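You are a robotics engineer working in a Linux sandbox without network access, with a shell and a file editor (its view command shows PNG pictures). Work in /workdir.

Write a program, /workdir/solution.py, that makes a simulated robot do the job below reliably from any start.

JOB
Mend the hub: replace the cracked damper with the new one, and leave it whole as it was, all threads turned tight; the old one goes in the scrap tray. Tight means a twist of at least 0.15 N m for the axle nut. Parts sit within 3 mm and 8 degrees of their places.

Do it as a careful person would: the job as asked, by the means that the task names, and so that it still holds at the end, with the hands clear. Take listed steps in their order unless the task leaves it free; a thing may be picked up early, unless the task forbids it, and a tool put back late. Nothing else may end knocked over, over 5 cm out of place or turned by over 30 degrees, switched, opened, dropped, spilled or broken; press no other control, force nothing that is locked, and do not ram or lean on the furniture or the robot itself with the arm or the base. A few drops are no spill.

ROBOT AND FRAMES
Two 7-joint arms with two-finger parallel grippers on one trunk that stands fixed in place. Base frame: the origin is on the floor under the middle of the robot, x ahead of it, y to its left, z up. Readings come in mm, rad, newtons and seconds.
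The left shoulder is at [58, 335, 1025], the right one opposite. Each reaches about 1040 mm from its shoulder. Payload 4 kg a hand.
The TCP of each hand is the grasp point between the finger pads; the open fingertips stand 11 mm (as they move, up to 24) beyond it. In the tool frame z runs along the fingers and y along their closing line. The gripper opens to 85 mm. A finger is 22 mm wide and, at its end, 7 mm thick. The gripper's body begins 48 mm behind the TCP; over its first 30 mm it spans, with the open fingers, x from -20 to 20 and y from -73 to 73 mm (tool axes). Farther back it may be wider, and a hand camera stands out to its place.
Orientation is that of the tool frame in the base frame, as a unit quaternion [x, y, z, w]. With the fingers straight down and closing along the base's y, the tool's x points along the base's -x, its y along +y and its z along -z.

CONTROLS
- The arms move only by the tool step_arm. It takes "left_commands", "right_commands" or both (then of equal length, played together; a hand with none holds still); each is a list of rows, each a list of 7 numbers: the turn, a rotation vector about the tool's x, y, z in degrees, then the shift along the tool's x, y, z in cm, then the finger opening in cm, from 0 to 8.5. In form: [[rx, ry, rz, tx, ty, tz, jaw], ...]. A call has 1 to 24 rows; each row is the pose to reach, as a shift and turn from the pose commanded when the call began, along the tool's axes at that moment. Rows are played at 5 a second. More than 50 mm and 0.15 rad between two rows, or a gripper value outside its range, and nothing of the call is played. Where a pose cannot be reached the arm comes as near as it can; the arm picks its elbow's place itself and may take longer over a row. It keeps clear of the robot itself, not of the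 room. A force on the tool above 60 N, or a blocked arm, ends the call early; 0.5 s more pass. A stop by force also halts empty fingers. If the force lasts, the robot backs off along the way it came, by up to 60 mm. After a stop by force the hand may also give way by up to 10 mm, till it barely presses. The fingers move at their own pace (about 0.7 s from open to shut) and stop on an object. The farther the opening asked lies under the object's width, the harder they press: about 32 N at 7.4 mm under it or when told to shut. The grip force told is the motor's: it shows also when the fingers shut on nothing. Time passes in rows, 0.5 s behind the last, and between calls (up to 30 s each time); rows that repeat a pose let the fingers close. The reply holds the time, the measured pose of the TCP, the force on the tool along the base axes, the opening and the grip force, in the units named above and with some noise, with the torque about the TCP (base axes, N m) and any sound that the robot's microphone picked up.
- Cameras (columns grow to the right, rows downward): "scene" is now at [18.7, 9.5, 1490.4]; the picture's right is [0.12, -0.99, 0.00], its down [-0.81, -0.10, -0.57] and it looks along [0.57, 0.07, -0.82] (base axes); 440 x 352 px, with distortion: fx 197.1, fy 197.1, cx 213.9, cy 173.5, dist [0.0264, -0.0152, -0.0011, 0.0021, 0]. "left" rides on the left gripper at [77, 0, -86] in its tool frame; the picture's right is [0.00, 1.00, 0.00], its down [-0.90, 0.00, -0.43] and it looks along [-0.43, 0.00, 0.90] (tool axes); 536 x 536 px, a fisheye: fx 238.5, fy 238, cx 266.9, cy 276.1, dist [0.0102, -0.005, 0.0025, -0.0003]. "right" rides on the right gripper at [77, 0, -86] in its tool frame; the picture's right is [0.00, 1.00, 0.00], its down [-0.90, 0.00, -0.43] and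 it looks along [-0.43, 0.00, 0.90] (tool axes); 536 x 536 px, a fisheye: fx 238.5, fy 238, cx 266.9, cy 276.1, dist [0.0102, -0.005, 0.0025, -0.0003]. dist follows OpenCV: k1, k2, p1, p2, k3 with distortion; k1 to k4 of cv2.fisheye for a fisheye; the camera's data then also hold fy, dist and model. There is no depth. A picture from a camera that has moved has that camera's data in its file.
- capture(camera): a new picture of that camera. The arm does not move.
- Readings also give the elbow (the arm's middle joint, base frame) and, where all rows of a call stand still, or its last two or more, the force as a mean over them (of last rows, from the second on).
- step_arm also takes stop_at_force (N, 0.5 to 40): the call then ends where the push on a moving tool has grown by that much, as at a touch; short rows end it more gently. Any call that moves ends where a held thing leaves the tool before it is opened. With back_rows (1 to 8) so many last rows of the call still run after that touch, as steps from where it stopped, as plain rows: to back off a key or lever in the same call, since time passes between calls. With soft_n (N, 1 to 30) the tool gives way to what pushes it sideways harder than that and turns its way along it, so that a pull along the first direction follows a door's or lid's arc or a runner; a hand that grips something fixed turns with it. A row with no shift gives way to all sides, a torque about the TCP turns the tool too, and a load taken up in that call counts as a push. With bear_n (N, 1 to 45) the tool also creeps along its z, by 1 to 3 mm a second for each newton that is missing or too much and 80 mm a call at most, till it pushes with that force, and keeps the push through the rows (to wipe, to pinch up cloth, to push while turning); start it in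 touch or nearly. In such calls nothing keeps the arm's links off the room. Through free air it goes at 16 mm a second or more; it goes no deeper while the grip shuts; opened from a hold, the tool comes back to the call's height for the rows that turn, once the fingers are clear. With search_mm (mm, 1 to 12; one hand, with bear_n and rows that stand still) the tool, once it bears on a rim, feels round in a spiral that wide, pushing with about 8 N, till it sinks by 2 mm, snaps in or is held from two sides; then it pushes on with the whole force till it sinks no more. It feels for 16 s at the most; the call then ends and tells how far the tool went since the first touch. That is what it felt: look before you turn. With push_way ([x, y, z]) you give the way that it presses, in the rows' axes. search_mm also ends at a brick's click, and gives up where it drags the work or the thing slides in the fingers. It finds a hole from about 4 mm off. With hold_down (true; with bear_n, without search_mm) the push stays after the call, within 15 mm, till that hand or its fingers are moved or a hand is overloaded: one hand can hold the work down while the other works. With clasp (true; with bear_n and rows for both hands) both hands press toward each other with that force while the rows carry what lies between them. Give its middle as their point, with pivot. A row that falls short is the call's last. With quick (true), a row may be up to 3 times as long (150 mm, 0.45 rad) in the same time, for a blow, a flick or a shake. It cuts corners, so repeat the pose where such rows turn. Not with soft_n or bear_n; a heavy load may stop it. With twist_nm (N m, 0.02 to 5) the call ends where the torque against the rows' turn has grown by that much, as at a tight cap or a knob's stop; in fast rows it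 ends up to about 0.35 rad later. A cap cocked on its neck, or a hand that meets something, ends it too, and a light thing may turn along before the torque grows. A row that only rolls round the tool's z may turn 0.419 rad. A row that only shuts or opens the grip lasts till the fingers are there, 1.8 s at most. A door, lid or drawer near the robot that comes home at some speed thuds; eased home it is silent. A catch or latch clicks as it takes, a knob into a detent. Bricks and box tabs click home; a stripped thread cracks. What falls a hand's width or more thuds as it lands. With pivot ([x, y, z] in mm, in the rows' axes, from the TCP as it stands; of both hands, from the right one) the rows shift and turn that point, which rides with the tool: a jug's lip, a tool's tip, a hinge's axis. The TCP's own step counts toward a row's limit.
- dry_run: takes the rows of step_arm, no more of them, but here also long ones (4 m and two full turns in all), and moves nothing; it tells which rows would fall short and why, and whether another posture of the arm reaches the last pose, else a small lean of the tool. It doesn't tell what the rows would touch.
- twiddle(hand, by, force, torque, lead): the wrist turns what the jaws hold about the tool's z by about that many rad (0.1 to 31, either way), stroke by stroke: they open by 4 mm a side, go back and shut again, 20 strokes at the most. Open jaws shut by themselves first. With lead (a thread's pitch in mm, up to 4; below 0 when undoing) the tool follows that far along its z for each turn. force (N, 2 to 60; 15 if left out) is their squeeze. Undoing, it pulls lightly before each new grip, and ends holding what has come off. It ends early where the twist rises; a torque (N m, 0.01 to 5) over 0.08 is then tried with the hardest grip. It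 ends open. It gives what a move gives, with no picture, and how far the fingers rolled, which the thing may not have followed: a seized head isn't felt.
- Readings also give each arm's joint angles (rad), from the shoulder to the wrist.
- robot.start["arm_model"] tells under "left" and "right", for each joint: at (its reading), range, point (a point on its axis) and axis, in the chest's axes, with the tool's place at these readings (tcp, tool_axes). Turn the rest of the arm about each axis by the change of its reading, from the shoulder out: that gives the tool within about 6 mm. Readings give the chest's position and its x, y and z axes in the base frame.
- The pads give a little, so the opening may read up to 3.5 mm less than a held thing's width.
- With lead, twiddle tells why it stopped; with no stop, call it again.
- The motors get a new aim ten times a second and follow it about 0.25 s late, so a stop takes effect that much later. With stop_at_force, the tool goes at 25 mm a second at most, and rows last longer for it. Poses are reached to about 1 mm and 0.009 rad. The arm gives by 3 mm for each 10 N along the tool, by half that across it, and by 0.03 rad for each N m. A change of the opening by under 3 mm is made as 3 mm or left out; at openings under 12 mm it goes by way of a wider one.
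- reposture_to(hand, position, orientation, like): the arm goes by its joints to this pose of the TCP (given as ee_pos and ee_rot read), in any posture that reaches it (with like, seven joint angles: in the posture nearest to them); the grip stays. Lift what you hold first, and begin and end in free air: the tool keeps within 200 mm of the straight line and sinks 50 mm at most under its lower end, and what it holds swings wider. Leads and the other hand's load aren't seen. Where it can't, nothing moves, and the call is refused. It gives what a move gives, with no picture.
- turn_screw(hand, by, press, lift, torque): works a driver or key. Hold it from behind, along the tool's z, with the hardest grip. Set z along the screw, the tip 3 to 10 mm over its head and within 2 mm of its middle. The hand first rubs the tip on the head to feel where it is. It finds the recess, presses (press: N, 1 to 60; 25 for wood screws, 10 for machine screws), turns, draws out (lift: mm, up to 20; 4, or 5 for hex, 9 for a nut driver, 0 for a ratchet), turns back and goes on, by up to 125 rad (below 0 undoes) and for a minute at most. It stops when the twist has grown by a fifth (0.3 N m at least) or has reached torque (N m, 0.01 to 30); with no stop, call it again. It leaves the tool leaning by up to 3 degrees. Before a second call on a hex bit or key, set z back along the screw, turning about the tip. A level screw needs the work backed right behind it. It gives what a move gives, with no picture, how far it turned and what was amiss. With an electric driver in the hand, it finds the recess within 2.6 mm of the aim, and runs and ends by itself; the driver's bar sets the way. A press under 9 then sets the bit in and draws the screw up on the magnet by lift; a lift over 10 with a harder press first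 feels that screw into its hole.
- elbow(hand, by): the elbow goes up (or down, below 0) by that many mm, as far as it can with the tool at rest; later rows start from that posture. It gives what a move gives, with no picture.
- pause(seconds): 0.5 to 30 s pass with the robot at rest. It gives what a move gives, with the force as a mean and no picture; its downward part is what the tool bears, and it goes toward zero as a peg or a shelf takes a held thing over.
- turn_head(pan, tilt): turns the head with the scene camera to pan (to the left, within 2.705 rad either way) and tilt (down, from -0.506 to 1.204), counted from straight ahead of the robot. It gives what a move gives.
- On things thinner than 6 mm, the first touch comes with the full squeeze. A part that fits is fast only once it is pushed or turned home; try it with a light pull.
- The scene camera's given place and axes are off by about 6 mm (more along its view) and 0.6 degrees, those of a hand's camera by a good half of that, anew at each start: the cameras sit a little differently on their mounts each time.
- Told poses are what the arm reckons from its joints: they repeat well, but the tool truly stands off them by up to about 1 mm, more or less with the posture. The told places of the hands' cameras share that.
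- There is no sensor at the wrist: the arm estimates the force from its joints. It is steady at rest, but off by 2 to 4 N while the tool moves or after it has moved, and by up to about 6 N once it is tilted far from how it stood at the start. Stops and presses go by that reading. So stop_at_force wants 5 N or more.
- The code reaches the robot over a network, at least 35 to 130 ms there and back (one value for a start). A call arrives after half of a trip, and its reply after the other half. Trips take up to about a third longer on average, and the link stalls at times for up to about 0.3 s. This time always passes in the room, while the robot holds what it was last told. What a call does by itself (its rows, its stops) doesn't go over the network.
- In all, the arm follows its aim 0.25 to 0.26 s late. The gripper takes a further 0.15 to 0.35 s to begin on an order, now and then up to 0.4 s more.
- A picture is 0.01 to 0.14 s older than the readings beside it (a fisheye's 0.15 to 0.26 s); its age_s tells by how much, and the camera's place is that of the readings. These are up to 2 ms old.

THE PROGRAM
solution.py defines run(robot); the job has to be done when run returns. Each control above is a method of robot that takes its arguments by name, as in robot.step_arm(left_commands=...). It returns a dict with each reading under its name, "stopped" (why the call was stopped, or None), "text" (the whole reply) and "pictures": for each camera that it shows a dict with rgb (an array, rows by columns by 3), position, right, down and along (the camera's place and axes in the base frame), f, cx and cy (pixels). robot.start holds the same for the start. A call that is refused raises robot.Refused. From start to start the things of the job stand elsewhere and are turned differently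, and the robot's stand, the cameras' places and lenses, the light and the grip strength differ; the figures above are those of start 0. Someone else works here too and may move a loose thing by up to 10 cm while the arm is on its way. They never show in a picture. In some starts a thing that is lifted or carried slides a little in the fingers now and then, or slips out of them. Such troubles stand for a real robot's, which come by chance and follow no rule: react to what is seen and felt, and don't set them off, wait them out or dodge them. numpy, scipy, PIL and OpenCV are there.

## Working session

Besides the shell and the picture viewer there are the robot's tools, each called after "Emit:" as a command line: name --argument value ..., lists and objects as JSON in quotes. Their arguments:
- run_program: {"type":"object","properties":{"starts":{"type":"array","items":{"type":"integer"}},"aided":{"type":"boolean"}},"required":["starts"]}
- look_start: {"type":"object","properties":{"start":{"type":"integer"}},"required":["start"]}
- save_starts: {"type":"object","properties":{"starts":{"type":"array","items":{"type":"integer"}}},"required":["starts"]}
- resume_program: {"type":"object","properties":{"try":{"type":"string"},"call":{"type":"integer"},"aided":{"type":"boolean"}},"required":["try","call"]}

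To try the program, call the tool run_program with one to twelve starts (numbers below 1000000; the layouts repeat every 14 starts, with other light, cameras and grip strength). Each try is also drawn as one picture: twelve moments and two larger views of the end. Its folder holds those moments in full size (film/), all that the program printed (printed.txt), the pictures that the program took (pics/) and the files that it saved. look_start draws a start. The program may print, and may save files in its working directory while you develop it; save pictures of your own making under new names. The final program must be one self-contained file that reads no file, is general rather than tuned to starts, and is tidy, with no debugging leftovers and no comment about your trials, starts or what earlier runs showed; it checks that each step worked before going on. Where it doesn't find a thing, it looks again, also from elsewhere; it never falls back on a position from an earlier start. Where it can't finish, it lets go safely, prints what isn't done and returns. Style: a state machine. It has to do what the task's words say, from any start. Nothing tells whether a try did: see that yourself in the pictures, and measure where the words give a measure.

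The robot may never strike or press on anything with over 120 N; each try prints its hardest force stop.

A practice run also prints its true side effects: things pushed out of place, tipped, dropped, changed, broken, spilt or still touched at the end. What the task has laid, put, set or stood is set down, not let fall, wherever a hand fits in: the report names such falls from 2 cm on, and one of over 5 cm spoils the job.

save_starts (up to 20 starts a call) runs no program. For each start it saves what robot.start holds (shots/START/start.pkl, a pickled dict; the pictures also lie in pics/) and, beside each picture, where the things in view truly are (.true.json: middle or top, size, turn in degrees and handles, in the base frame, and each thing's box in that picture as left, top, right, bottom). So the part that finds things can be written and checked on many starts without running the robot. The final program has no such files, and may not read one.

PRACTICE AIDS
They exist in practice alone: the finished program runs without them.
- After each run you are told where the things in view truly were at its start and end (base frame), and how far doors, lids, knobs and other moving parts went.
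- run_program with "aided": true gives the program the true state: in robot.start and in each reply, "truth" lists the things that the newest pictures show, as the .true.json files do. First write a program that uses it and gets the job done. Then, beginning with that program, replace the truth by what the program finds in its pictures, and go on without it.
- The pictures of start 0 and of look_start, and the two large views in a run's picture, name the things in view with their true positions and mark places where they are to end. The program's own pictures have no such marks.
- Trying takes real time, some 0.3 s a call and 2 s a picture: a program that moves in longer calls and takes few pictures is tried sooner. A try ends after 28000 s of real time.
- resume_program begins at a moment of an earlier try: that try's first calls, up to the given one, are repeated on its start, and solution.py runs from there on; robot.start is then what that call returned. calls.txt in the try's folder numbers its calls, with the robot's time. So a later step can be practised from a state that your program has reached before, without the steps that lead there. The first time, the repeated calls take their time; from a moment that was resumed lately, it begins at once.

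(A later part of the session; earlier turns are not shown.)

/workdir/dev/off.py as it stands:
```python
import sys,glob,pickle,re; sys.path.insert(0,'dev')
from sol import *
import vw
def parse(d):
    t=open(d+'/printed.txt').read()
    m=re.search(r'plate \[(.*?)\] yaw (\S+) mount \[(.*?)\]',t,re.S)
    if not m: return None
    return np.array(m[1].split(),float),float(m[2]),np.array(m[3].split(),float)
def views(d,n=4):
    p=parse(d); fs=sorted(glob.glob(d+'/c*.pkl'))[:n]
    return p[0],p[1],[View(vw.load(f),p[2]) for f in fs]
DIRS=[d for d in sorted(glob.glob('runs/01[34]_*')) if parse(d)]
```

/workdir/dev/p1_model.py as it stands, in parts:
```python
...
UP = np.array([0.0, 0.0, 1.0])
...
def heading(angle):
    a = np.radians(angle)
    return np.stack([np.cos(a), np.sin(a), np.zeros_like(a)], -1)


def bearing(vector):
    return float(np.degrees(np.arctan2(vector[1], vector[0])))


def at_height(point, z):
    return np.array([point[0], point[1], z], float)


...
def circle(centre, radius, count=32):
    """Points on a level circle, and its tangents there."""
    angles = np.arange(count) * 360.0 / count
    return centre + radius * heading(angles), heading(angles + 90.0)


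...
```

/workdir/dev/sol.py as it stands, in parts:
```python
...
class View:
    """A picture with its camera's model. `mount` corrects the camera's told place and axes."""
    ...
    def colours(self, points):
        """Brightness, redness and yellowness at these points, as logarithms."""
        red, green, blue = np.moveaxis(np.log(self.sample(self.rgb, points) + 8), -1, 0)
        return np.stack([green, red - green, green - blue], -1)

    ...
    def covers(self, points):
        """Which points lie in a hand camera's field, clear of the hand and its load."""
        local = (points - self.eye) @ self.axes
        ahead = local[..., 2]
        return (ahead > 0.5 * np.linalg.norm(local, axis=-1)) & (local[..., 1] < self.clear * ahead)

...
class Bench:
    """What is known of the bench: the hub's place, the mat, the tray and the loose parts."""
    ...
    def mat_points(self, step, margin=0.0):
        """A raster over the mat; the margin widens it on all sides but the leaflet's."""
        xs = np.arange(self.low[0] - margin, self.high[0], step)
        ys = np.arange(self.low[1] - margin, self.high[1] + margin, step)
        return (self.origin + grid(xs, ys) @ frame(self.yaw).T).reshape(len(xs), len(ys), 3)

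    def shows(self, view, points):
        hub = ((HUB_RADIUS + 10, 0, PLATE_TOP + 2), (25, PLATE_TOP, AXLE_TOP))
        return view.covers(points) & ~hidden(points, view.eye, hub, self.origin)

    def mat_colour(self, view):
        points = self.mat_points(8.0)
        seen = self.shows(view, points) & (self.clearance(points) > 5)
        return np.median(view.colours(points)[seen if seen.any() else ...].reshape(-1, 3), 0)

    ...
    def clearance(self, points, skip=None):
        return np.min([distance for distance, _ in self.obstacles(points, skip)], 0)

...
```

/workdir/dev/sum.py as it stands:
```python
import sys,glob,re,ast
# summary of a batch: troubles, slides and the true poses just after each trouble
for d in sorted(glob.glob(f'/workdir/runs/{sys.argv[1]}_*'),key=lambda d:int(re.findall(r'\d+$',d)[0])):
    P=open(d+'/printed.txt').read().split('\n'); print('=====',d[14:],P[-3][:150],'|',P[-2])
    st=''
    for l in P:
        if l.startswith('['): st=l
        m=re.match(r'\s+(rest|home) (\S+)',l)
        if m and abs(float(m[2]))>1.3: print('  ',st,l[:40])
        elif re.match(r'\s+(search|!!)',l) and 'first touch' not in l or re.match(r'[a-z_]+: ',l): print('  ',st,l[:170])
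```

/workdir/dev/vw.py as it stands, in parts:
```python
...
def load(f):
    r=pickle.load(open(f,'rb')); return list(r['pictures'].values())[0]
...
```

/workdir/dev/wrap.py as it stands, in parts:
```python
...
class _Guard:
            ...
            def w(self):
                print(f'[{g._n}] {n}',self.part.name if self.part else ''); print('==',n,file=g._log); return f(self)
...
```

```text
  held sprocket carrier: [-0.2 -0.5  0.8] yaw 0.3 score 0.55
  entry -6.1
  home 1.2 [-1.4 -0.2 -6.4]
  see sprocket carrier: [662.6 -47.1 788.4] yaw 44.7 score 0.71 steel
[166] fetch dust shield
  see dust shield: [ 729.9 -151.8  740.2] yaw None score 0.40 red
[175] fit dust shield
  held dust shield: [ 0.2 -0.4  0. ] yaw 0.0 score 0.49
  entry -6.0
  home 0.7 [-2.6 -0.6  1.2]
  see dust shield: [662.6 -47.1 831. ] yaw None score 0.51 brown
[185] fetch axle spacer
  see axle spacer: [451.5 -55.9 740.2] yaw None score 0.56 steel
[194] fit axle spacer
  held axle spacer: [0. 0. 0.] yaw 0.0 score 0.65
  entry -5.0
  home 1.9 [-3.7 -1.2 -1. ]
  see axle spacer: [662.6 -47.1 839.4] yaw None score 0.53 steel
[204] fetch axle nut
  see axle nut: [ 575.5 -122.4  740.2] yaw None score 0.51 steel
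[207] survey axle nut
  stock (array([580.53356934,  51.81096268, 740.1999765 ]), np.float64(8.182610511779785)) {'axle nut': [576.0, -123.0, 740.0]}
[214] fetch axle nut
  see axle nut: [ 575.2 -122.7  740.2] yaw None score 0.51 steel
[217] survey axle nut
  stock (array([582.03356934,  51.81095123, 740.1999765 ]), np.float64(8.1826171875)) {'axle nut': [576.0, -123.0, 740.0]}
Not done: {'sprocket carrier': 'hub', 'dust shield': 'hub', 'axle spacer': 'hub', 'axle nut': 'bench', 'cracked damper': 'tray', 'new damper': 'hub'}
calls 225 real 282

start 7: the program ran to its end; ended at 775 s after 223 calls; force stops 0; side effects: none; picture: runs/017_start7/film.png
truly, at the start (base frame, mm): damper middle [576.0, -25.0, 752.0], turned -105.0 degrees; sprocket carrier middle [698.0, -83.0, 809.0], turned -45.0 degrees; dust shield middle [698.0, -83.0, 835.0], turned -45.0 degrees; axle spacer middle [698.0, -83.0, 850.0], turned -45.0 degrees; axle nut middle [698.0, -83.0, 866.0], turned -45.0 degrees; scrap tray top [615.0, -217.0, 744.0], turned -4.0 degrees; scrap tray middle [615.0, -217.0, 753.0], turned -4.0 degrees
truly, at the end (base frame, mm): damper middle [665.0, -83.0, 790.0], turned -135.0 degrees; sprocket carrier middle [698.0, -83.0, 809.0], turned -45.0 degrees; dust shield middle [698.0, -82.0, 835.0], turned 30.0 degrees; axle spacer middle [698.0, -83.0, 850.0], turned -166.0 degrees; axle nut middle [698.0, -83.0, 866.0], turned -73.0 degrees; cracked damper middle [618.0, -215.0, 756.0], turned -49.0 degrees; scrap tray top [616.0, -216.0, 744.0], turned -4.0 degrees
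7
  rest -0.1
  see sprocket carrier: [479.3 -85.7 740.1] yaw 45.0 score 0.75 steel
[96] find_cracked cracked damper
  damper [0.2 0.4 0. ] score 0.71 red 0.09 dark
  damper [0.4 0.8 0. ] score 0.71 red 0.09 dark
  damper [0.4 0.4 0. ] score 0.66 red 0.08 dark
  damper [0.2 0.6 0. ] score 0.64 red 0.28 brown
[99] take_off cracked damper
[105] scrap cracked damper
  held cracked damper: [-0.2  1.   0. ] yaw 0.0 score 0.35
  tray (array([ 615.93408203, -215.27331543,  740.10001279]), np.float64(175.50849151611328))
  see cracked damper: [ 616.6 -213.7  744.1] yaw None score 0.48 brown
[114] fetch new damper
  see new damper: [574.8 -24.6 740.1] yaw None score 0.61 dark
[123] fit new damper
  held new damper: [0.6 0.6 0. ] yaw 0.0 score 0.45
  entry -6.3
  home 0.4 [-0.4  0.6  2. ]
  see new damper: [663.6 -82.3 782.3] yaw None score 0.36 steel
[132] fetch sprocket carrier
  see sprocket carrier: [479.3 -85.7 740.1] yaw 44.7 score 0.73 steel
[142] fit sprocket carrier
  held sprocket carrier: [ 0.4 -0.6  0.5] yaw 0.4 score 0.54
  entry -6.3
  home 0.9 [ 0.9  0.6 -3.1]
  see sprocket carrier: [696.6 -82.4 787.9] yaw 45.0 score 0.73 steel
[152] fetch dust shield
  see dust shield: [ 590.8 -121.9  740.1] yaw None score 0.57 brown
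[156] survey dust shield
  stock (array([ 616.7288208 , -213.9500885 ,  740.10001279]), np.float64(175.50849151611328)) {'axle nut': [620.0, 28.0, 740.0], 'axle spacer': [731.0, -209.0, 740.0], 'dust shield': [591.0, -121.0, 740.0]}
[163] fetch dust shield
  see dust shield: [ 590.6 -121.5  740.1] yaw None score 0.45 red
[171] fit dust shield
  held dust shield: [-0.2 -0.6  0. ] yaw 0.0 score 0.49
  entry -6.2
  home 1.0 [0.  0.5 2.4]
  see dust shield: [696.6 -82.4 831.1] yaw None score 0.49 red
[181] fetch axle spacer
  see axle spacer: [ 729.6 -208.8  740.1] yaw None score 0.59 steel
[190] fit axle spacer
  held axle spacer: [ 0.8 -1.2  0. ] yaw 0.0 score 0.64
  entry -6.2
  home 0.3 [-0.7  0.2  1.9]
  see axle spacer: [696.6 -82.4 837.9] yaw None score 0.47 steel
[200] fetch axle nut
  see axle nut: [620.6  28.2 740.1] yaw None score 0.50 dark
[208] fit axle nut
  held axle nut: [ 0.6 -1.4  0. ] yaw 0.0 score 0.41
  entry -6.5
  home 0.3 [0.  0.7 6.9]
[214] tighten 
  tighten 2.50  [697.8 -82.2 892.3]
  tighten 5.03  [697.4 -82.8 887. ]
  tighten 6.06 the twist at the wrist rose to the torque asked for [697.2 -82.6 886.5]
[219] check 
  see axle nut: [696.6 -82.4 858.5] yaw None score 0.50 dark
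The hub is mended.
calls 223 real 365

start 8: the program ran to its end; ended at 740 s after 206 calls; force stops 0; side effects: none; picture: runs/017_start8/film.png
truly, at the start (base frame, mm): damper middle [680.0, -176.0, 752.0], turned 65.0 degrees; sprocket carrier middle [592.0, -48.0, 809.0], turned -45.0 degrees; dust shield middle [592.0, -48.0, 835.0], turned -45.0 degrees; axle spacer middle [592.0, -48.0, 850.0], turned -45.0 degrees; axle nut middle [592.0, -48.0, 866.0], turned -45.0 degrees; scrap tray top [463.0, -108.0, 744.0], turned 166.0 degrees; scrap tray middle [463.0, -108.0, 753.0], turned 166.0 degrees
truly, at the end (base frame, mm): sprocket carrier middle [592.0, -48.0, 809.0], turned -46.0 degrees; dust shield middle [592.0, -47.0, 835.0], turned -45.0 degrees; axle spacer middle [592.0, -48.0, 850.0], turned -165.0 degrees; axle nut middle [592.0, -48.0, 866.0], turned -74.0 degrees; cracked damper middle [466.0, -109.0, 756.0], turned -59.0 degrees; scrap tray top [464.0, -107.0, 744.0], turned 166.0 degrees
8032836914062)) {'new damper': [679.0, -173.0, 740.0], 'axle nut': [492.0, 14.0, 740.0], 'axle spacer': [522.0, 76.0, 740.0], 'dust shield': [355.0, -54.0, 740.0]}
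[80] park sprocket carrier
  park sprocket carrier at [ 564. -241.  740.] local [-157. -117.    0.] gap 25
  held sprocket carrier: [-0.7  0.  -0.1] yaw 0.0 score 0.51
  rest -0.1
  see sprocket carrier: [ 564.3 -240.3  740.3] yaw 45.3 score 0.73 steel
[90] find_cracked cracked damper
  damper [0.4 0.2 0. ] score 0.67 red 0.03 dark
  damper [0.6 0.6 0. ] score 0.66 red 0.03 dark
  damper [1.  0.4 0. ] score 0.59 red 0.03 dark
  damper [0.6 0.4 0. ] score 0.59 red 0.22 brown
[93] take_off cracked damper
[99] scrap cracked damper
  held cracked damper: [-0.4 -1.2  0. ] yaw 0.0 score 0.29
  tray (array([ 464.03973389, -106.97084808,  740.30026204]), np.float64(166.18033599853516))
  see cracked damper: [ 466.2 -108.5  744.3] yaw None score 0.39 brown
[108] fetch new damper
  see new damper: [ 680.5 -175.2  740.3] yaw None score 0.57 dark
[117] fit new damper
  held new damper: [0.2 1.4 0. ] yaw 0.0 score 0.38
  entry -6.0
  home 0.4 [1.3 0.4 3.5]
  see new damper: [558.4 -47.3 777.9] yaw None score 0.32 steel
[126] fetch sprocket carrier
  see sprocket carrier: [ 564.5 -240.6  740.3] yaw 45.3 score 0.71 steel
[136] fit sprocket carrier
  held sprocket carrier: [ 0.6 -0.1 -0.3] yaw 0.0 score 0.52
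  entry -6.4
  home 0.6 [ 1.3 -1.1 -2.7]
  see sprocket carrier: [591.4 -47.2 788.1] yaw 44.7 score 0.66 steel
[146] fetch dust shield
  see dust shield: [354.9 -53.8 740.3] yaw None score 0.53 red
[155] fit dust shield
  held dust shield: [ 0.6 -0.   0. ] yaw 0.0 score 0.46
  entry -6.4
  home 0.3 [1.3 1.2 3.5]
  see dust shield: [591.4 -47.2 829.9] yaw None score 0.46 brown
[165] fetch axle spacer
  see axle spacer: [520.5  77.3 740.3] yaw None score 0.60 steel
[174] fit axle spacer
  held axle spacer: [0. 0. 0.] yaw 0.0 score 0.67
  entry -5.5
  home 0.7 [-0.6  0.3  7.1]
  see axle spacer: [591.4 -47.2 837.9] yaw None score 0.51 steel
[183] fetch axle nut
  see axle nut: [491.7  13.9 740.3] yaw None score 0.44 dark
[191] fit axle nut
  held axle nut: [-0.8 -0.2  0. ] yaw 0.0 score 0.37
  entry -5.9
  home 0.9 [0.1 0.6 0.6]
[197] tighten 
  tighten 2.56  [591.6 -47.2 893.1]
  tighten 5.06  [591.8 -47.1 889.2]
  tighten 6.06 the twist at the wrist rose to the torque asked for [591.4 -47.  886.4]
[202] check 
  see axle nut: [591.4 -47.2 857.7] yaw None score 0.47 dark
The hub is mended.
calls 206 real 345

start 9: the program ran to its end; ended at 771 s after 221 calls; force stops 0; side effects: none; picture: runs/017_start9/film.png
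truly, at the start (base frame, mm): damper middle [571.0, -177.0, 752.0], turned -154.0 degrees; sprocket carrier middle [627.0, -12.0, 809.0], turned -45.0 degrees; dust shield middle [627.0, -12.0, 835.0], turned -45.0 degrees; axle spacer middle [627.0, -12.0, 850.0], turned -45.0 degrees; axle nut middle [627.0, -12.0, 866.0], turned -45.0 degrees; scrap tray top [486.0, -82.0, 744.0], turned -9.0 degrees; scrap tray middle [486.0, -82.0, 753.0], turned -9.0 degrees; leaflet middle [784.0, 122.0, 873.0], turned -45.0 degrees
truly, at the end (base frame, mm): damper middle [594.0, -12.0, 790.0], turned -169.0 degrees; sprocket carrier middle [627.0, -13.0, 809.0], turned -45.0 degrees; dust shield middle [628.0, -12.0, 835.0], turned -45.0 degrees; axle spacer middle [628.0, -12.0, 850.0], turned -45.0 degrees; axle nut middle [627.0, -12.0, 866.0], turned 45.0 degrees; cracked damper middle [487.0, -78.0, 756.0], turned -53.0 degrees; scrap tray top [486.0, -81.0, 744.0], turned -9.0 degrees
l [-27. 156.   0.] gap 25
  held sprocket carrier: [ 0.2 -0.5 -0.1] yaw 0.0 score 0.59
  rest 0.0
  see sprocket carrier: [498.8  81.7 740.6] yaw 44.3 score 0.75 steel
[95] find_cracked cracked damper
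  damper [0.4 0.6 0. ] score 0.74 red 0.05 dark
  damper [0.4 0.6 0. ] score 0.73 red 0.05 dark
  damper [0.8 0.8 0. ] score 0.67 red 0.04 dark
  damper [0.4 0.8 0. ] score 0.67 red 0.24 brown
[98] take_off cracked damper
[104] scrap cracked damper
  held cracked damper: [-0.8  1.   0. ] yaw 0.0 score 0.37
  tray (array([487.54928589, -80.08091736, 740.59999394]), np.float64(169.91746520996094))
  see cracked damper: [487.6 -76.4 744.6] yaw None score 0.49 brown
[113] fetch new damper
  see new damper: [ 571.7 -175.6  740.6] yaw None score 0.65 dark
[122] fit new damper
  held new damper: [-0.6  0.8  0. ] yaw 0.0 score 0.44
  entry -4.3
  home 0.6 [-0.4 -4.1  9. ]
  see new damper: [594.2 -11.  777.4] yaw None score 0.37 steel
[130] fetch sprocket carrier
  see sprocket carrier: [498.8  81.9 740.6] yaw 44.3 score 0.73 steel
[140] fit sprocket carrier
  held sprocket carrier: [ 0.4 -0.3 -5.3] yaw 1.3 score 0.60
  entry -6.3
  home 1.3 [ 0.3  0.6 -1.1]
  see sprocket carrier: [627.2 -11.6 789.5] yaw 44.6 score 0.75 steel
[150] fetch dust shield
  see dust shield: [378.  -15.7 740.6] yaw None score 0.60 red
[159] fit dust shield
  held dust shield: [ 0.6 -1.   0. ] yaw 0.0 score 0.53
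  entry -6.8
  home 1.1 [-1.3 -2.3  2.9]
  see dust shield: [627.2 -11.6 830.6] yaw None score 0.52 brown
[169] fetch axle spacer
  see axle spacer: [709.9 -97.  740.6] yaw None score 0.49 steel
[178] fit axle spacer
  held axle spacer: [ 0.6 -1.   0. ] yaw 0.0 score 0.67
  entry -6.7
  home -0.3 [-2.5 -4.   8.4]
  see axle spacer: [627.2 -11.6 837.4] yaw None score 0.52 steel
[188] fetch axle nut
  see axle nut: [ 652.6 -138.2  740.6] yaw None score 0.54 steel
[191] survey axle nut
  stock (array([487.01251221, -77.22653961, 740.59999394]), np.float64(169.91748046875)) {'axle nut': [653.0, -135.0, 741.0]}
[198] fetch axle nut
  see axle nut: [ 653.  -138.8  740.6] yaw None score 0.45 dark
[206] fit axle nut
  held axle nut: [-0.6 -0.8  0. ] yaw 0.0 score 0.42
  entry -6.0
  home -0.1 [-2.8 -3.   8.8]
[212] tighten 
  tighten 2.53  [627.1 -11.6 891.6]
  tighten 5.03  [627.1 -11.7 889.2]
  tighten 6.06 the twist at the wrist rose to the torque asked for [627.  -11.8 887.6]
[217] check 
  see axle nut: [627.2 -11.6 858. ] yaw None score 0.49 dark
The hub is mended.
calls 221 real 374

start 10: the program ran to its end; ended at 759 s after 207 calls; force stops 0; side effects: none; picture: runs/017_start10/film.png
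truly, at the start (base frame, mm): damper middle [636.0, -190.0, 752.0], turned -27.0 degrees; sprocket carrier middle [627.0, -12.0, 809.0], turned -45.0 degrees; dust shield middle [627.0, -12.0, 835.0], turned -45.0 degrees; axle spacer middle [627.0, -12.0, 850.0], turned -45.0 degrees; axle nut middle [627.0, -12.0, 866.0], turned -45.0 degrees; scrap tray top [543.0, 74.0, 744.0], turned 24.0 degrees; scrap tray middle [543.0, 74.0, 753.0], turned 24.0 degrees
truly, at the end (base frame, mm): damper middle [594.0, -12.0, 790.0], turned -41.0 degrees; sprocket carrier middle [627.0, -12.0, 809.0], turned -45.0 degrees; dust shield middle [627.0, -12.0, 835.0], turned -45.0 degrees; axle spacer middle [627.0, -12.0, 850.0], turned -11.0 degrees; axle nut middle [627.0, -12.0, 866.0], turned -76.0 degrees; cracked damper middle [545.0, 76.0, 756.0], turned -21.0 degrees; scrap tray top [544.0, 75.0, 744.0], turned 24.0 degrees
32421875)) {'new damper': [635.0, -188.0, 740.0], 'axle nut': [683.0, -115.0, 740.0], 'axle spacer': [591.0, -135.0, 740.0], 'dust shield': [442.0, 14.0, 740.0]}
[79] park sprocket carrier
  park sprocket carrier at [491. -94. 740.] local [-154.   38.    0.] gap 26
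  held sprocket carrier: [ 0.1 -0.1 -0.2] yaw 0.0 score 0.56
  rest 0.2
  see sprocket carrier: [490.9 -93.6 739.7] yaw 45.3 score 0.73 steel
[89] find_cracked cracked damper
  damper [0.8 0.2 0. ] score 0.70 red 0.01 dark
  damper [1.  0.6 0. ] score 0.71 red 0.01 dark
  damper [1.2 0.4 0. ] score 0.64 red 0.01 dark
  damper [0.8 0.4 0. ] score 0.62 red 0.21 brown
[92] take_off cracked damper
[98] scrap cracked damper
  held cracked damper: [-0.8  0.8  0. ] yaw 0.0 score 0.40
  tray (array([544.83673096,  73.86358643, 739.70029209]), np.float64(25.007822036743164))
  see cracked damper: [545.1  76.  743.7] yaw None score 0.55 brown
[107] fetch new damper
  see new damper: [ 636.4 -189.5  739.7] yaw None score 0.62 dark
[116] fit new damper
  held new damper: [0. 1. 0.] yaw 0.0 score 0.42
  entry -6.1
  home 0.9 [ 0.1 -1.9  0.9]
  see new damper: [593.8 -12.  779.7] yaw None score 0.35 steel
[126] fetch sprocket carrier
  see sprocket carrier: [491.1 -93.6 739.7] yaw 45.3 score 0.72 steel
[136] fit sprocket carrier
  held sprocket carrier: [ 0.1 -0.4  0.3] yaw 0.7 score 0.59
  entry -6.9
  home 1.0 [ 1.5 -2.3 -4.2]
  see sprocket carrier: [626.8 -12.  787.9] yaw 44.7 score 0.71 steel
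[146] fetch dust shield
  see dust shield: [442.2  13.6 739.7] yaw None score 0.56 red
[155] fit dust shield
  held dust shield: [ 0.6 -0.   0. ] yaw 0.0 score 0.51
  entry -6.0
  home 0.7 [ 0.4 -1.7 -0.6]
  see dust shield: [626.8 -12.  829.7] yaw None score 0.50 brown
[165] fetch axle spacer
  see axle spacer: [ 591.1 -135.2  739.7] yaw None score 0.58 steel
[174] fit axle spacer
  held axle spacer: [ 0.2 -0.   0. ] yaw 0.0 score 0.67
  entry -6.7
  home 0.3 [ 0.7 -0.7 -0.4]
  see axle spacer: [626.8 -12.  837.9] yaw None score 0.51 steel
[184] fetch axle nut
  see axle nut: [ 683.8 -115.3  739.7] yaw None score 0.45 dark
[192] fit axle nut
  held axle nut: [-0.8  0.   0. ] yaw 0.0 score 0.42
  entry -5.9
  home 0.7 [ 0.4 -2.5  1.2]
[198] tighten 
  tighten 2.53  [627.1 -12.4 891. ]
  tighten 4.53  [627.4 -12.3 888.2]
  tighten 6.06 the twist at the wrist rose to the torque asked for [627.1 -12.6 886.1]
[203] check 
  see axle nut: [626.8 -12.  856.7] yaw None score 0.51 dark
The hub is mended.
calls 207 real 365

start 11: the program ran to its end; ended at 761 s after 216 calls; force stops 0; side effects: none; picture: runs/017_start11/film.png
truly, at the start (base frame, mm): damper middle [468.0, 411.0, 752.0], turned 50.0 degrees; sprocket carrier middle [452.0, 585.0, 809.0], turned 0.0 degrees; dust shield middle [452.0, 585.0, 835.0], turned 0.0 degrees; axle spacer middle [452.0, 585.0, 850.0], turned 0.0 degrees; axle nut middle [452.0, 585.0, 866.0], turned 0.0 degrees; scrap tray top [326.0, 495.0, 744.0], turned 15.0 degrees; scrap tray middle [326.0, 495.0, 753.0], turned 15.0 degrees; leaflet middle [473.0, 794.0, 873.0], turned 0.0 degrees
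truly, at the end (base frame, mm): sprocket carrier middle [452.0, 585.0, 809.0], turned 1.0 degrees; dust shield middle [453.0, 585.0, 835.0], turned 0.0 degrees; axle spacer middle [452.0, 584.0, 850.0], turned 0.0 degrees; axle nut middle [452.0, 585.0, 866.0], turned -30.0 degrees; cracked damper middle [328.0, 495.0, 756.0], turned -30.0 degrees; scrap tray top [326.0, 495.0, 744.0], turned 15.0 degrees; scrap tray middle [326.0, 495.0, 753.0], turned 15.0 degrees
et carrier: [ 1.3  0.9 -0.6] yaw -0.3 score 0.48
  rest 0.2
  see sprocket carrier: [572.3 452.9 739.9] yaw 0.0 score 0.70 steel
[90] find_cracked cracked damper
  damper [0.2 0.6 0. ] score 0.63 red 0.05 dark
  damper [0.  0.6 0. ] score 0.62 red 0.05 dark
  damper [0.6 1.  0. ] score 0.54 red 0.05 dark
  damper [0.2 0.6 0. ] score 0.54 red 0.23 brown
[93] take_off cracked damper
[99] scrap cracked damper
  held cracked damper: [0.6 2.  0. ] yaw 0.0 score 0.25
  tray (array([328.87893677, 495.28164673, 739.89991539]), np.float64(17.350021362304688))
  see cracked damper: [328.9 495.1 743.9] yaw None score 0.36 brown
[108] fetch new damper
  see new damper: [469.6 410.8 739.9] yaw None score 0.48 dark
[117] fit new damper
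  held new damper: [ 0.4 -0.4  0. ] yaw 0.0 score 0.37
  entry -6.1
  home 0.5 [ 1.1  0.3 -1. ]
  see new damper: [429.6 561.  784.3] yaw None score 0.29 steel
[126] fetch sprocket carrier
  see sprocket carrier: [572.1 452.9 739.9] yaw 0.0 score 0.69 steel
[136] fit sprocket carrier
  held sprocket carrier: [ 0.6  0.6 -1.3] yaw -0.7 score 0.47
  entry -6.3
  home -0.7 [ 0.7  0.8 -5.2]
  see sprocket carrier: [452.8 584.5 787.4] yaw 1.0 score 0.67 steel
[146] fetch dust shield
  see dust shield: [392.6 401.4 739.9] yaw None score 0.40 red
[155] fit dust shield
  held dust shield: [0.6 0.4 0. ] yaw 0.0 score 0.44
  entry -6.5
  home 0.7 [ 0.3  0.8 -0.4]
  see dust shield: [452.8 584.5 830.7] yaw None score 0.46 brown
[165] fetch axle spacer
  see axle spacer: [566.8 623.4 739.9] yaw None score 0.36 steel
[174] fit axle spacer
  held axle spacer: [1.  0.8 0. ] yaw 0.0 score 0.64
  entry -6.5
  home 0.5 [ 0.   0.  -0.3]
  see axle spacer: [452.8 584.5 838.5] yaw None score 0.50 steel
[184] fetch axle nut
  see axle nut: [340.4 611.2 739.9] yaw None score 0.43 dark
[192] fit axle nut
  held axle nut: [-10.4   1.    0. ] yaw 0.0 score 0.38
  entry 0.1
  !! 198 ['the left tool went since the first touch: [-4.7, 2.6, -0.1]']
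  search -0.1 [-4.3  2.   7.3]
  home 7.1 [ 0.8 -0.5 -0.2]
fit: the axle nut stopped 7 mm short of its seat
[200] recover axle nut
[201] fit axle nut
  held axle nut: [-1.   0.4  0. ] yaw 0.0 score 0.38
  entry -5.9
  home 0.2 [ 0.4  0.3 -1.7]
[207] tighten 
  tighten 2.75  [452.5 584.8 891.2]
  tighten 4.75  [451.7 584.7 889.3]
  tighten 6.07 the twist at the wrist rose to the torque asked for [451.9 585.1 886.5]
[212] check 
  see axle nut: [452.8 584.5 857.1] yaw None score 0.43 dark
The hub is mended.
calls 216 real 368
```

```bash
cd /workdir; python3 dev/sum.py 017; cat > dev/mv.py <<'E'
import sys,glob,re,ast,numpy as np
# things that moved between two captures while far from the hand
for d in sorted(glob.glob(f'/workdir/runs/{sys.argv[1]}_*'),key=lambda d:int(re.findall(r'\d+$',d)[0])):
    last={}; tcp=None; st=''; held=False
    for l in open(d+'/log.txt'):
        if l.startswith('=='): st=l[3:-1]; continue
        m=re.match(r'(\d+) capture (.*)',l)
        if not m:
            m=re.match(r'\d+ \w+ \w+ (\S+) (\[.*?\])',l)
            if m: t=m[1]; tcp=np.array(ast.literal_eval(m[2]))
            continue
        for n,c,y,ti in ast.literal_eval(m[2]):
            c=np.array(c)
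            if c[2]>765 and 'carrier' not in n or c[2]>775: 
                if n!='damper': last.pop(n,None)
                continue
            if n in last and np.linalg.norm(c-last[n][0])>4: print(d[14:],'calls',last[n][2],m[1],st,n,last[n][0],last[n][1],'->',c,y,ti)
            last[n]=(c,y,m[1])
E
python3 dev/mv.py 017; python3 dev/mv.py 015
```

```text
===== 017_start0 Not done: {'sprocket carrier': 'hub', 'dust shield': 'hub', 'axle spacer': 'hand', 'axle nut': 'bench', 'cracked damper': 'tray', 'new damper': 'hub'} | calls 216 real 281
===== 017_start1 The hub is mended. | calls 212 real 341
   [195] fit axle nut   home 2.8 [ 1.7 -0.1  0.4]
===== 017_start2 The hub is mended. | calls 212 real 340
===== 017_start3 The hub is mended. | calls 214 real 340
===== 017_start4 Not done: {'sprocket carrier': 'bench', 'dust shield': 'bench', 'axle spacer': 'bench', 'axle nut': 'bench', 'cracked damper': 'hand', 'new damper': ' | calls 181 real 294
===== 017_start5 Not done: {'sprocket carrier': 'bench', 'dust shield': 'bench', 'axle spacer': 'bench', 'axle nut': 'bench', 'cracked damper': 'hand', 'new damper': ' | calls 181 real 285
===== 017_start6 Not done: {'sprocket carrier': 'hub', 'dust shield': 'hub', 'axle spacer': 'hub', 'axle nut': 'bench', 'cracked damper': 'tray', 'new damper': 'hub'} | calls 225 real 282
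   [125] fetch sprocket carrier fetch: the jaws did not shut on the sprocket carrier
   [194] fit axle spacer   home 1.9 [-3.7 -1.2 -1. ]
===== 017_start7 The hub is mended. | calls 223 real 365
   [57] park dust shield park: the dust shield does not stand where it was set down
===== 017_start8 The hub is mended. | calls 206 real 345
===== 017_start9 The hub is mended. | calls 221 real 374
   [23] park axle nut park: the axle nut does not stand where it was set down
===== 017_start10 The hub is mended. | calls 207 real 365
   [41] park axle spacer   !! 43 ['heard: thud', 'stopped in row 4 (right hand): the held thing left the tool; the commanded pose is now the measured one']
   [41] park axle spacer park: stopped in row 4 (right hand): the held thing left the tool; the commanded pose is now the measured one
===== 017_start11 The hub is mended. | calls 216 real 368
   [192] fit axle nut   search -0.1 [-4.3  2.   7.3]
   [192] fit axle nut   home 7.1 [ 0.8 -0.5 -0.2]
   [192] fit axle nut fit: the axle nut stopped 7 mm short of its seat
017_start0 calls 127 131 fetch sprocket carrier [ 610. -189.  761.] -45.0 -> [ 655. -237.  761.] -45.0 0
017_start6 calls 125 129 fetch sprocket carrier [ 634. -220.  761.] -45.0 -> [ 592. -185.  761.] -45.0 0
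017_start6 calls 129 138 fetch sprocket carrier [ 592. -185.  761.] -45.0 -> [ 595. -213.  761.] -48.0 0
```

```bash
cd /workdir; cat > dev/t5.py <<'E'
import sys; sys.path.insert(0,'dev')
from off import *
np.set_printoptions(linewidth=250,precision=2,suppress=True)
import collections
S=collections.defaultdict(list)
names={'axle nut':NUT,'axle spacer':SPACER,'dust shield':SHIELD,'cracked damper':OLD,'damper':NEW}
for d in sorted(glob.glob('runs/017_*')):
    plate,yaw,mount=parse(d); b=Bench(at_height(plate,740),90 if plate[1]>400 else 45); b.low=np.array([-212,-172]); b.high=np.array([98,202])
    for f in sorted(glob.glob(d+'/c*.pkl')):
        r=pickle.load(open(f,'rb')); h=list(r['pictures'])[0]
        if r['state'][h+'_grip_force']>5: continue
        v=View(r['pictures'][h],mount); w=b.mat_colour(v)
        p=b.mat_points(12.).reshape(-1,3); p=p[b.shows(v,p)&(b.clearance(p)>10)]
        S['mat'].append(v.colours(p)-w); S['white'].append(w[None])
        for t in r['truth']:
            if 'centre' not in t: continue
            c=np.array(t['centre'],float)
            if t['name'] in names and c[2]<760 and b.shows(v,c):
                P=names[t['name']]; foot=c-P.height/2*UP; R=P.body[-1][0]
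                pts=[circle(foot+P.height*UP,(R+max(P.rings))/2,16)[0]]
                az=bearing(v.eye-foot)
                pts+=[foot+z*P.height*UP+P.body[0][0]*.9*heading(az+np.linspace(-60,60,6)) for z in(.35,.65)]
                S[P.name].append(v.colours(np.vstack(pts))-w)
            if t['name']=='sprocket carrier' and c[2]<812:
                p=circle(c+3.5*UP,43,32)[0]; p=p[v.covers(p)]
                if len(p): S['gold'].append(v.colours(p)-w)
            if t['name']=='scrap tray':
                p=circle(at_height(c,744),25,32)[0]; p=p[b.shows(v,p)]
                if len(p): S['tray'].append(v.colours(p)-w)
for k,L in S.items():
    A=np.vstack(L); M=np.array([np.median(x,0) for x in L if len(x)])
    print(k,len(L))
    for i,n in enumerate(('light','red','yellow')): print('   ',n,'px',np.percentile(A[:,i],[2,10,30,50,70,90,98]),'med',np.percentile(M[:,i],[0,5,50,95,100]))
E
python3 dev/t5.py
```

```text
mat 294
    light px [-0.83 -0.34 -0.08  0.    0.06  0.18  0.35] med [-0.02 -0.01  0.    0.02  0.05]
    red px [-0.03 -0.02 -0.01  0.    0.01  0.27  0.38] med [-0.01 -0.    0.    0.    0.03]
    yellow px [-0.03 -0.02 -0.01  0.    0.02  0.57  1.42] med [-0.03 -0.    0.    0.01  0.02]
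white 294
    light px [4.53 4.62 4.77 4.88 4.98 5.09 5.17] med [4.47 4.57 4.88 5.13 5.2 ]
    red px [-0.07 -0.06 -0.05 -0.04 -0.02  0.01  0.03] med [-0.08 -0.07 -0.04  0.02  0.12]
    yellow px [-0.04 -0.03 -0.01  0.01  0.02  0.05  0.07] med [-0.04 -0.03  0.01  0.06  0.39]
new damper 96
    light px [-1.68 -1.49 -1.2  -0.93 -0.74 -0.54 -0.2 ] med [-1.27 -1.08 -0.81 -0.56 -0.54]
    red px [-0.01  0.01  0.04  0.05  0.06  0.08  0.1 ] med [-0.    0.03  0.05  0.07  0.07]
    yellow px [-0.03 -0.    0.01  0.03  0.04  0.06  0.1 ] med [-0.03  0.    0.02  0.04  0.05]
gold 209
    light px [-0.4  -0.21 -0.02  0.16  0.34  0.55  0.71] med [-0.28 -0.18  0.19  0.46  0.67]
    red px [0.02 0.08 0.14 0.16 0.17 0.18 0.19] med [0.01 0.12 0.16 0.17 0.18]
    yellow px [0.06 0.29 0.36 0.39 0.4  0.42 0.44] med [0.04 0.34 0.38 0.41 0.42]
tray 169
    light px [-0.4  -0.23 -0.03  0.09  0.18  0.29  0.41] med [-0.57 -0.22  0.08  0.32  0.41]
    red px [0.15 0.24 0.27 0.29 0.31 0.33 0.35] med [0.11 0.22 0.29 0.33 0.35]
    yellow px [0.23 0.49 0.72 0.91 1.11 1.35 1.57] med [0.27 0.57 0.98 1.43 1.67]
axle nut 146
    light px [-1.88 -1.58 -1.18 -0.96 -0.73 -0.43 -0.06] med [-1.38 -1.28 -0.87 -0.56 -0.08]
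    red px [0.   0.03 0.06 0.08 0.09 0.11 0.16] med [0.01 0.05 0.08 0.1  0.14]
    yellow px [-0.02  0.    0.03  0.04  0.05  0.08  0.17] med [-0.02  0.01  0.04  0.06  0.36]
axle spacer 96
    light px [-0.54 -0.4  -0.18  0.07  0.32  0.52  0.76] med [-0.24 -0.12  0.24  0.65  0.79]
    red px [-0.06 -0.03 -0.01  0.01  0.03  0.05  0.06] med [-0.07 -0.01  0.02  0.05  0.06]
    yellow px [-0.07 -0.04 -0.02 -0.01  0.    0.02  0.03] med [-0.14 -0.03 -0.01  0.02  0.02]
dust shield 79
    light px [-1.24 -1.07 -0.9  -0.76 -0.5  -0.23 -0.02] med [-1.08 -1.04 -0.57 -0.15  0.01]
    red px [0.52 0.65 0.84 0.96 1.09 1.22 1.31] med [0.58 0.64 0.94 1.19 1.22]
    yellow px [0.03 0.05 0.07 0.09 0.11 0.14 0.16] med [0.04 0.05 0.08 0.13 0.13]
cracked damper 60
    light px [-1.2  -1.02 -0.75 -0.45 -0.3  -0.17 -0.05] med [-0.67 -0.57 -0.39 -0.24 -0.21]
    red px [0.19 0.24 0.27 0.29 0.36 0.45 0.49] med [0.17 0.24 0.29 0.31 0.36]
    yellow px [0.16 0.24 0.28 0.36 0.52 0.71 0.86] med [0.02 0.28 0.36 0.53 0.55]
```

```bash
cd /workdir; ls; ls dev; wc -l dev/p*.py dev/wrap.py; cat dev/mk.sh; cat dev/wrap.py; cat dev/p1_model.py
```

```text
dev
pics
runs
shots
solution.py
start0
col.py
e1.py
e2.py
e3.py
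e4.py
e5.py
e6.py
e7.py
ed.py
lib0.py
lib1.py
log.sh
m_right.png
m_scene.png
mk.sh
mount0.npy
mv.py
o.png
o2.png
off.py
p1_model.py
p2_vision.py
p3_arm.py
p4_bench.py
p5_job.py
sol.py
stop1.py
sum.py
t1.py
t2.py
t3.py
t4.py
t5.py
tab.py
v0.py
vw.py
wrap.py
  143 dev/p1_model.py
  195 dev/p2_vision.py
  175 dev/p3_arm.py
  167 dev/p4_bench.py
  464 dev/p5_job.py
   34 dev/wrap.py
 1178 total
cd /workdir; cat dev/p1_model.py dev/p2_vision.py dev/p3_arm.py dev/p4_bench.py dev/p5_job.py > dev/sol.py
if [ "$1" = final ]; then cp dev/sol.py solution.py; else cat dev/sol.py dev/wrap.py > solution.py; fi
python3 -c "import ast;ast.parse(open('solution.py').read())"


# ======== test wrapper
import pickle as _pk, time as _tm
class _Guard:
    def __init__(s,r,calls=900,secs=1100): s._r=r; s._n=0; s._max=calls; s._t=_tm.time()+secs; s.start=r.start; s.Refused=r.Refused; s._last={}; s._log=open('log.txt','w')
    def __getattr__(s,k):
        f=getattr(s._r,k)
        def g(**kw):
            s._n+=1
            if s._n>s._max or _tm.time()>s._t: raise SystemExit('watchdog')
            r=f(**kw)
            if k=='capture':
                _pk.dump(dict(r,state=s._last),open(f'c{s._n:03d}.pkl','wb'))
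                print(s._n,'capture',[(t['name'],t['centre'],t['yaw'],t['tilt']) for t in r.get('truth',[]) if 'centre' in t and any(n in t['name'] for n in ('damper','axle','shield','carrier','tray'))],file=s._log,flush=True)
            else:
                s._last={a:b for a,b in r.items() if a!='pictures'}
                h=kw.get('hand') or ('left' if 'left_commands' in kw else 'right')
                ex=[t for t in r['text'].split('\n') if not t.startswith(('left_','right_','clock','chest','head','left joints allow','right joints allow'))]
                if h+'_ee_pos' in r: print(s._n,k,h,r['clock'],r[h+'_ee_pos'],'F',r[h+'_force'],'Tz',r[h+'_wrist_torque'][2],'w',r[h+'_gripper_width'],r[h+'_grip_force'],'j',r[h+'_joint angles'][2:4],r[h+'_joint angles'][6],'el',r[h+'_elbow'][2],ex,file=s._log,flush=True)
                odd=[t for t in ex if not any(w in t for w in ('as much as was asked','fingers rolled','strokes','come off its','torque asked'))]
                if odd: print('  !!',s._n,odd)
            return r
        return g
_run=run
def run(robot):
    g=_Guard(robot); t=_tm.time()
    for n in ('find_hub','measure_hub','survey','find_cracked','undo_nut','take_off','park','fetch','scrap','fit','tighten','check','recover','stand_up','look_elsewhere','relay','settle','pick_fallen'):
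        def mk(f,n=n):
            def w(self):
                print(f'[{g._n}] {n}',self.part.name if self.part else ''); print('==',n,file=g._log); return f(self)
            w.__name__=n; return w
        if hasattr(Job,n): setattr(Job,n,mk(getattr(Job,n)))
    _run(g); print('calls',g._n,'real',round(_tm.time()-t))
"""Mend the hub: strip it, swap the cracked damper, rebuild it and tighten the nut.

Lengths are in mm and angles in degrees, in the base frame. A heading ("yaw") of a
hand is the level direction in which its camera looks while the fingers point down.
"""
from dataclasses import dataclass, replace

import cv2
import numpy as np
from scipy.optimize import least_squares
from scipy.spatial.transform import Rotation

UP = np.array([0.0, 0.0, 1.0])

# Build of the hub; heights count from the bench top.
BENCH_GUESS = 740.0     # a usual bench height, to aim the first look; it is then measured
AXLE_TOP = 134.0
HUB_RADIUS, HUB_FACE, FOOT_HALF = 62.0, 51.0, 57.0
POCKET_RING = 33.0      # the dampers, and the carrier's pins and bolts, stand on this circle
PLATE_TOP = 72.5        # upper face of the sprocket
HOLE_RING, HOLE_RADIUS = 54.3, 6.75
HOLE_ANGLES = 22.5 + 45.0 * np.arange(8)
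THREAD_PITCH, THREAD_LENGTH = 1.25, 7.6
NUT_TORQUE = 0.4        # N m; the job asks for 0.15 at least
TRAY_HALF, TRAY_RIM, TRAY_FLOOR = np.array([54.0, 41.5]), 26.0, 4.0
LEAFLET_LEAN = 0.45     # it leans away by this much for each mm of height

FINGER_REACH = 24.0     # the shut fingertips stand this far beyond the TCP
LOOK_HEIGHT = 50.0      # a close look is taken from this far above the grip
FAINT_FIT, CLEAR_FIT = 0.2, 0.28    # least edge scores of a candidate and of a sure find
MAX_STATES, MAX_TROUBLES = 55, 3


@dataclass(frozen=True)
class Part:
    name: str
    body: tuple     # stacked cylinders (radius, bottom, top), from the part's foot
    rings: tuple    # radii of the circles that show on its top
    colour: str
    seat: float     # height of its foot when it is fitted
    hang: float     # how far its foot hangs under the TCP in a good grip
    width: float    # what the jaws read when they hold it
    opening: float  # the jaws' opening to come down round it

    @property
    def radius(self):
        return max(r for r, _, _ in self.body)

    @property
    def height(self):
        return self.body[-1][2]


NUT = Part("axle nut", ((13, 0, 2), (10.2, 2, 13)), (6,), "dark", 119.0, 27.5, 18.8, 38)
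SPACER = Part("axle spacer", ((11.5, 0, 18.6),), (6.5,), "steel", 100.4, 25.5, 22.9, 40)
SHIELD = Part("dust shield", ((20, 0, 6.5), (17.5, 6.5, 9.5)), (6.5,), "red", 90.0, 23.2, 39.6, 56)
CARRIER = Part("sprocket carrier", ((71, 18, 24.5), (23, 24.5, 42)), (6.5,), "steel", 48.0, 47.3, 46.1, 60)
OLD = Part("cracked damper", ((14, 0, 24),), (6.5, 8.3), "brown", 38.0, 37.6, 24.9, 42)
NEW = Part("new damper", ((14, 0, 24),), (6.5, 8.3), "dark", 38.0, 37.6, 24.9, 42)
STACK = (CARRIER, SHIELD, SPACER, NUT)
CARRIER_PLATE = PLATE_TOP - CARRIER.seat


class Trouble(Exception):
    """A step did not work; the job looks at where things are and goes on."""


# ---------------------------------------------------------------- geometry

def wrap(angle, period=360.0):
    return (angle + period / 2) % period - period / 2


def heading(angle):
    a = np.radians(angle)
    return np.stack([np.cos(a), np.sin(a), np.zeros_like(a)], -1)


def bearing(vector):
    return float(np.degrees(np.arctan2(vector[1], vector[0])))


def at_height(point, z):
    return np.array([point[0], point[1], z], float)


def level_distance(a, b):
    return np.linalg.norm((np.asarray(a) - b)[..., :2], axis=-1)


def frame(yaw):
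    """Axes (as columns) of a frame turned by yaw about the vertical."""
    return np.column_stack([heading(yaw), heading(yaw + 90.0), UP])


def grid(xs, ys, zs=(0.0,)):
    return np.stack(np.meshgrid(xs, ys, zs, indexing="ij"), -1).reshape(-1, 3).astype(float)


def box_distance(points, centre, yaw, half):
    """Level distance from points to a rectangle, below zero inside it."""
    over = np.abs((points - centre) @ frame(yaw))[..., :2] - half
    return np.linalg.norm(np.maximum(over, 0), axis=-1) + np.minimum(over.max(-1), 0)


def circle(centre, radius, count=32):
    """Points on a level circle, and its tangents there."""
    angles = np.arange(count) * 360.0 / count
    return centre + radius * heading(angles), heading(angles + 90.0)


def hidden(points, eye, body, foot=np.zeros(3)):
    """Which points a stack of upright cylinders hides from the eye."""
    points = points - foot
    ray = eye - foot - points
    rise = np.where(np.abs(ray[..., 2]) < 1e-6, 1e-6, ray[..., 2])
    nearest = -(points[..., :2] * ray[..., :2]).sum(-1) / ((ray[..., :2] ** 2).sum(-1) + 1e-9)
    result = np.zeros(points.shape[:-1], bool)
    for radius, bottom, top in body:
        ends = np.clip([(z - points[..., 2]) / rise for z in (bottom + 0.05, top - 0.05)], 0, 1)
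        low, high = ends.min(0), ends.max(0)
        closest = points + np.clip(nearest, low, high)[..., None] * ray
        result |= (high > low) & (np.linalg.norm(closest[..., :2], axis=-1) < radius - 0.3)
    return result


def outline(part, foot, eye, axes=np.eye(3)):
    """The edges of a round part that the eye can see: points and tangents."""
    local = (eye - foot) @ axes
    edges = [circle(part.height * UP, r, 20) for r in part.rings]
    for radius, bottom, top in part.body:
        edges += [circle(top * UP, radius), circle(bottom * UP, radius)]
        away = np.hypot(local[0], local[1])
        if away > radius:
            swing = np.degrees(np.arccos(radius / away))
            heights = np.arange(bottom + 2.0, top, 4.0)[:, None] * UP
            for side in (-swing, swing):
                edges.append((heights + radius * heading(bearing(local) + side), np.tile(UP, (len(heights), 1))))
    points, tangents = (np.vstack(e) for e in zip(*edges))
    seen = ~hidden(points, local, part.body)
    return foot + points[seen] @ axes.T, tangents[seen] @ axes.T
```

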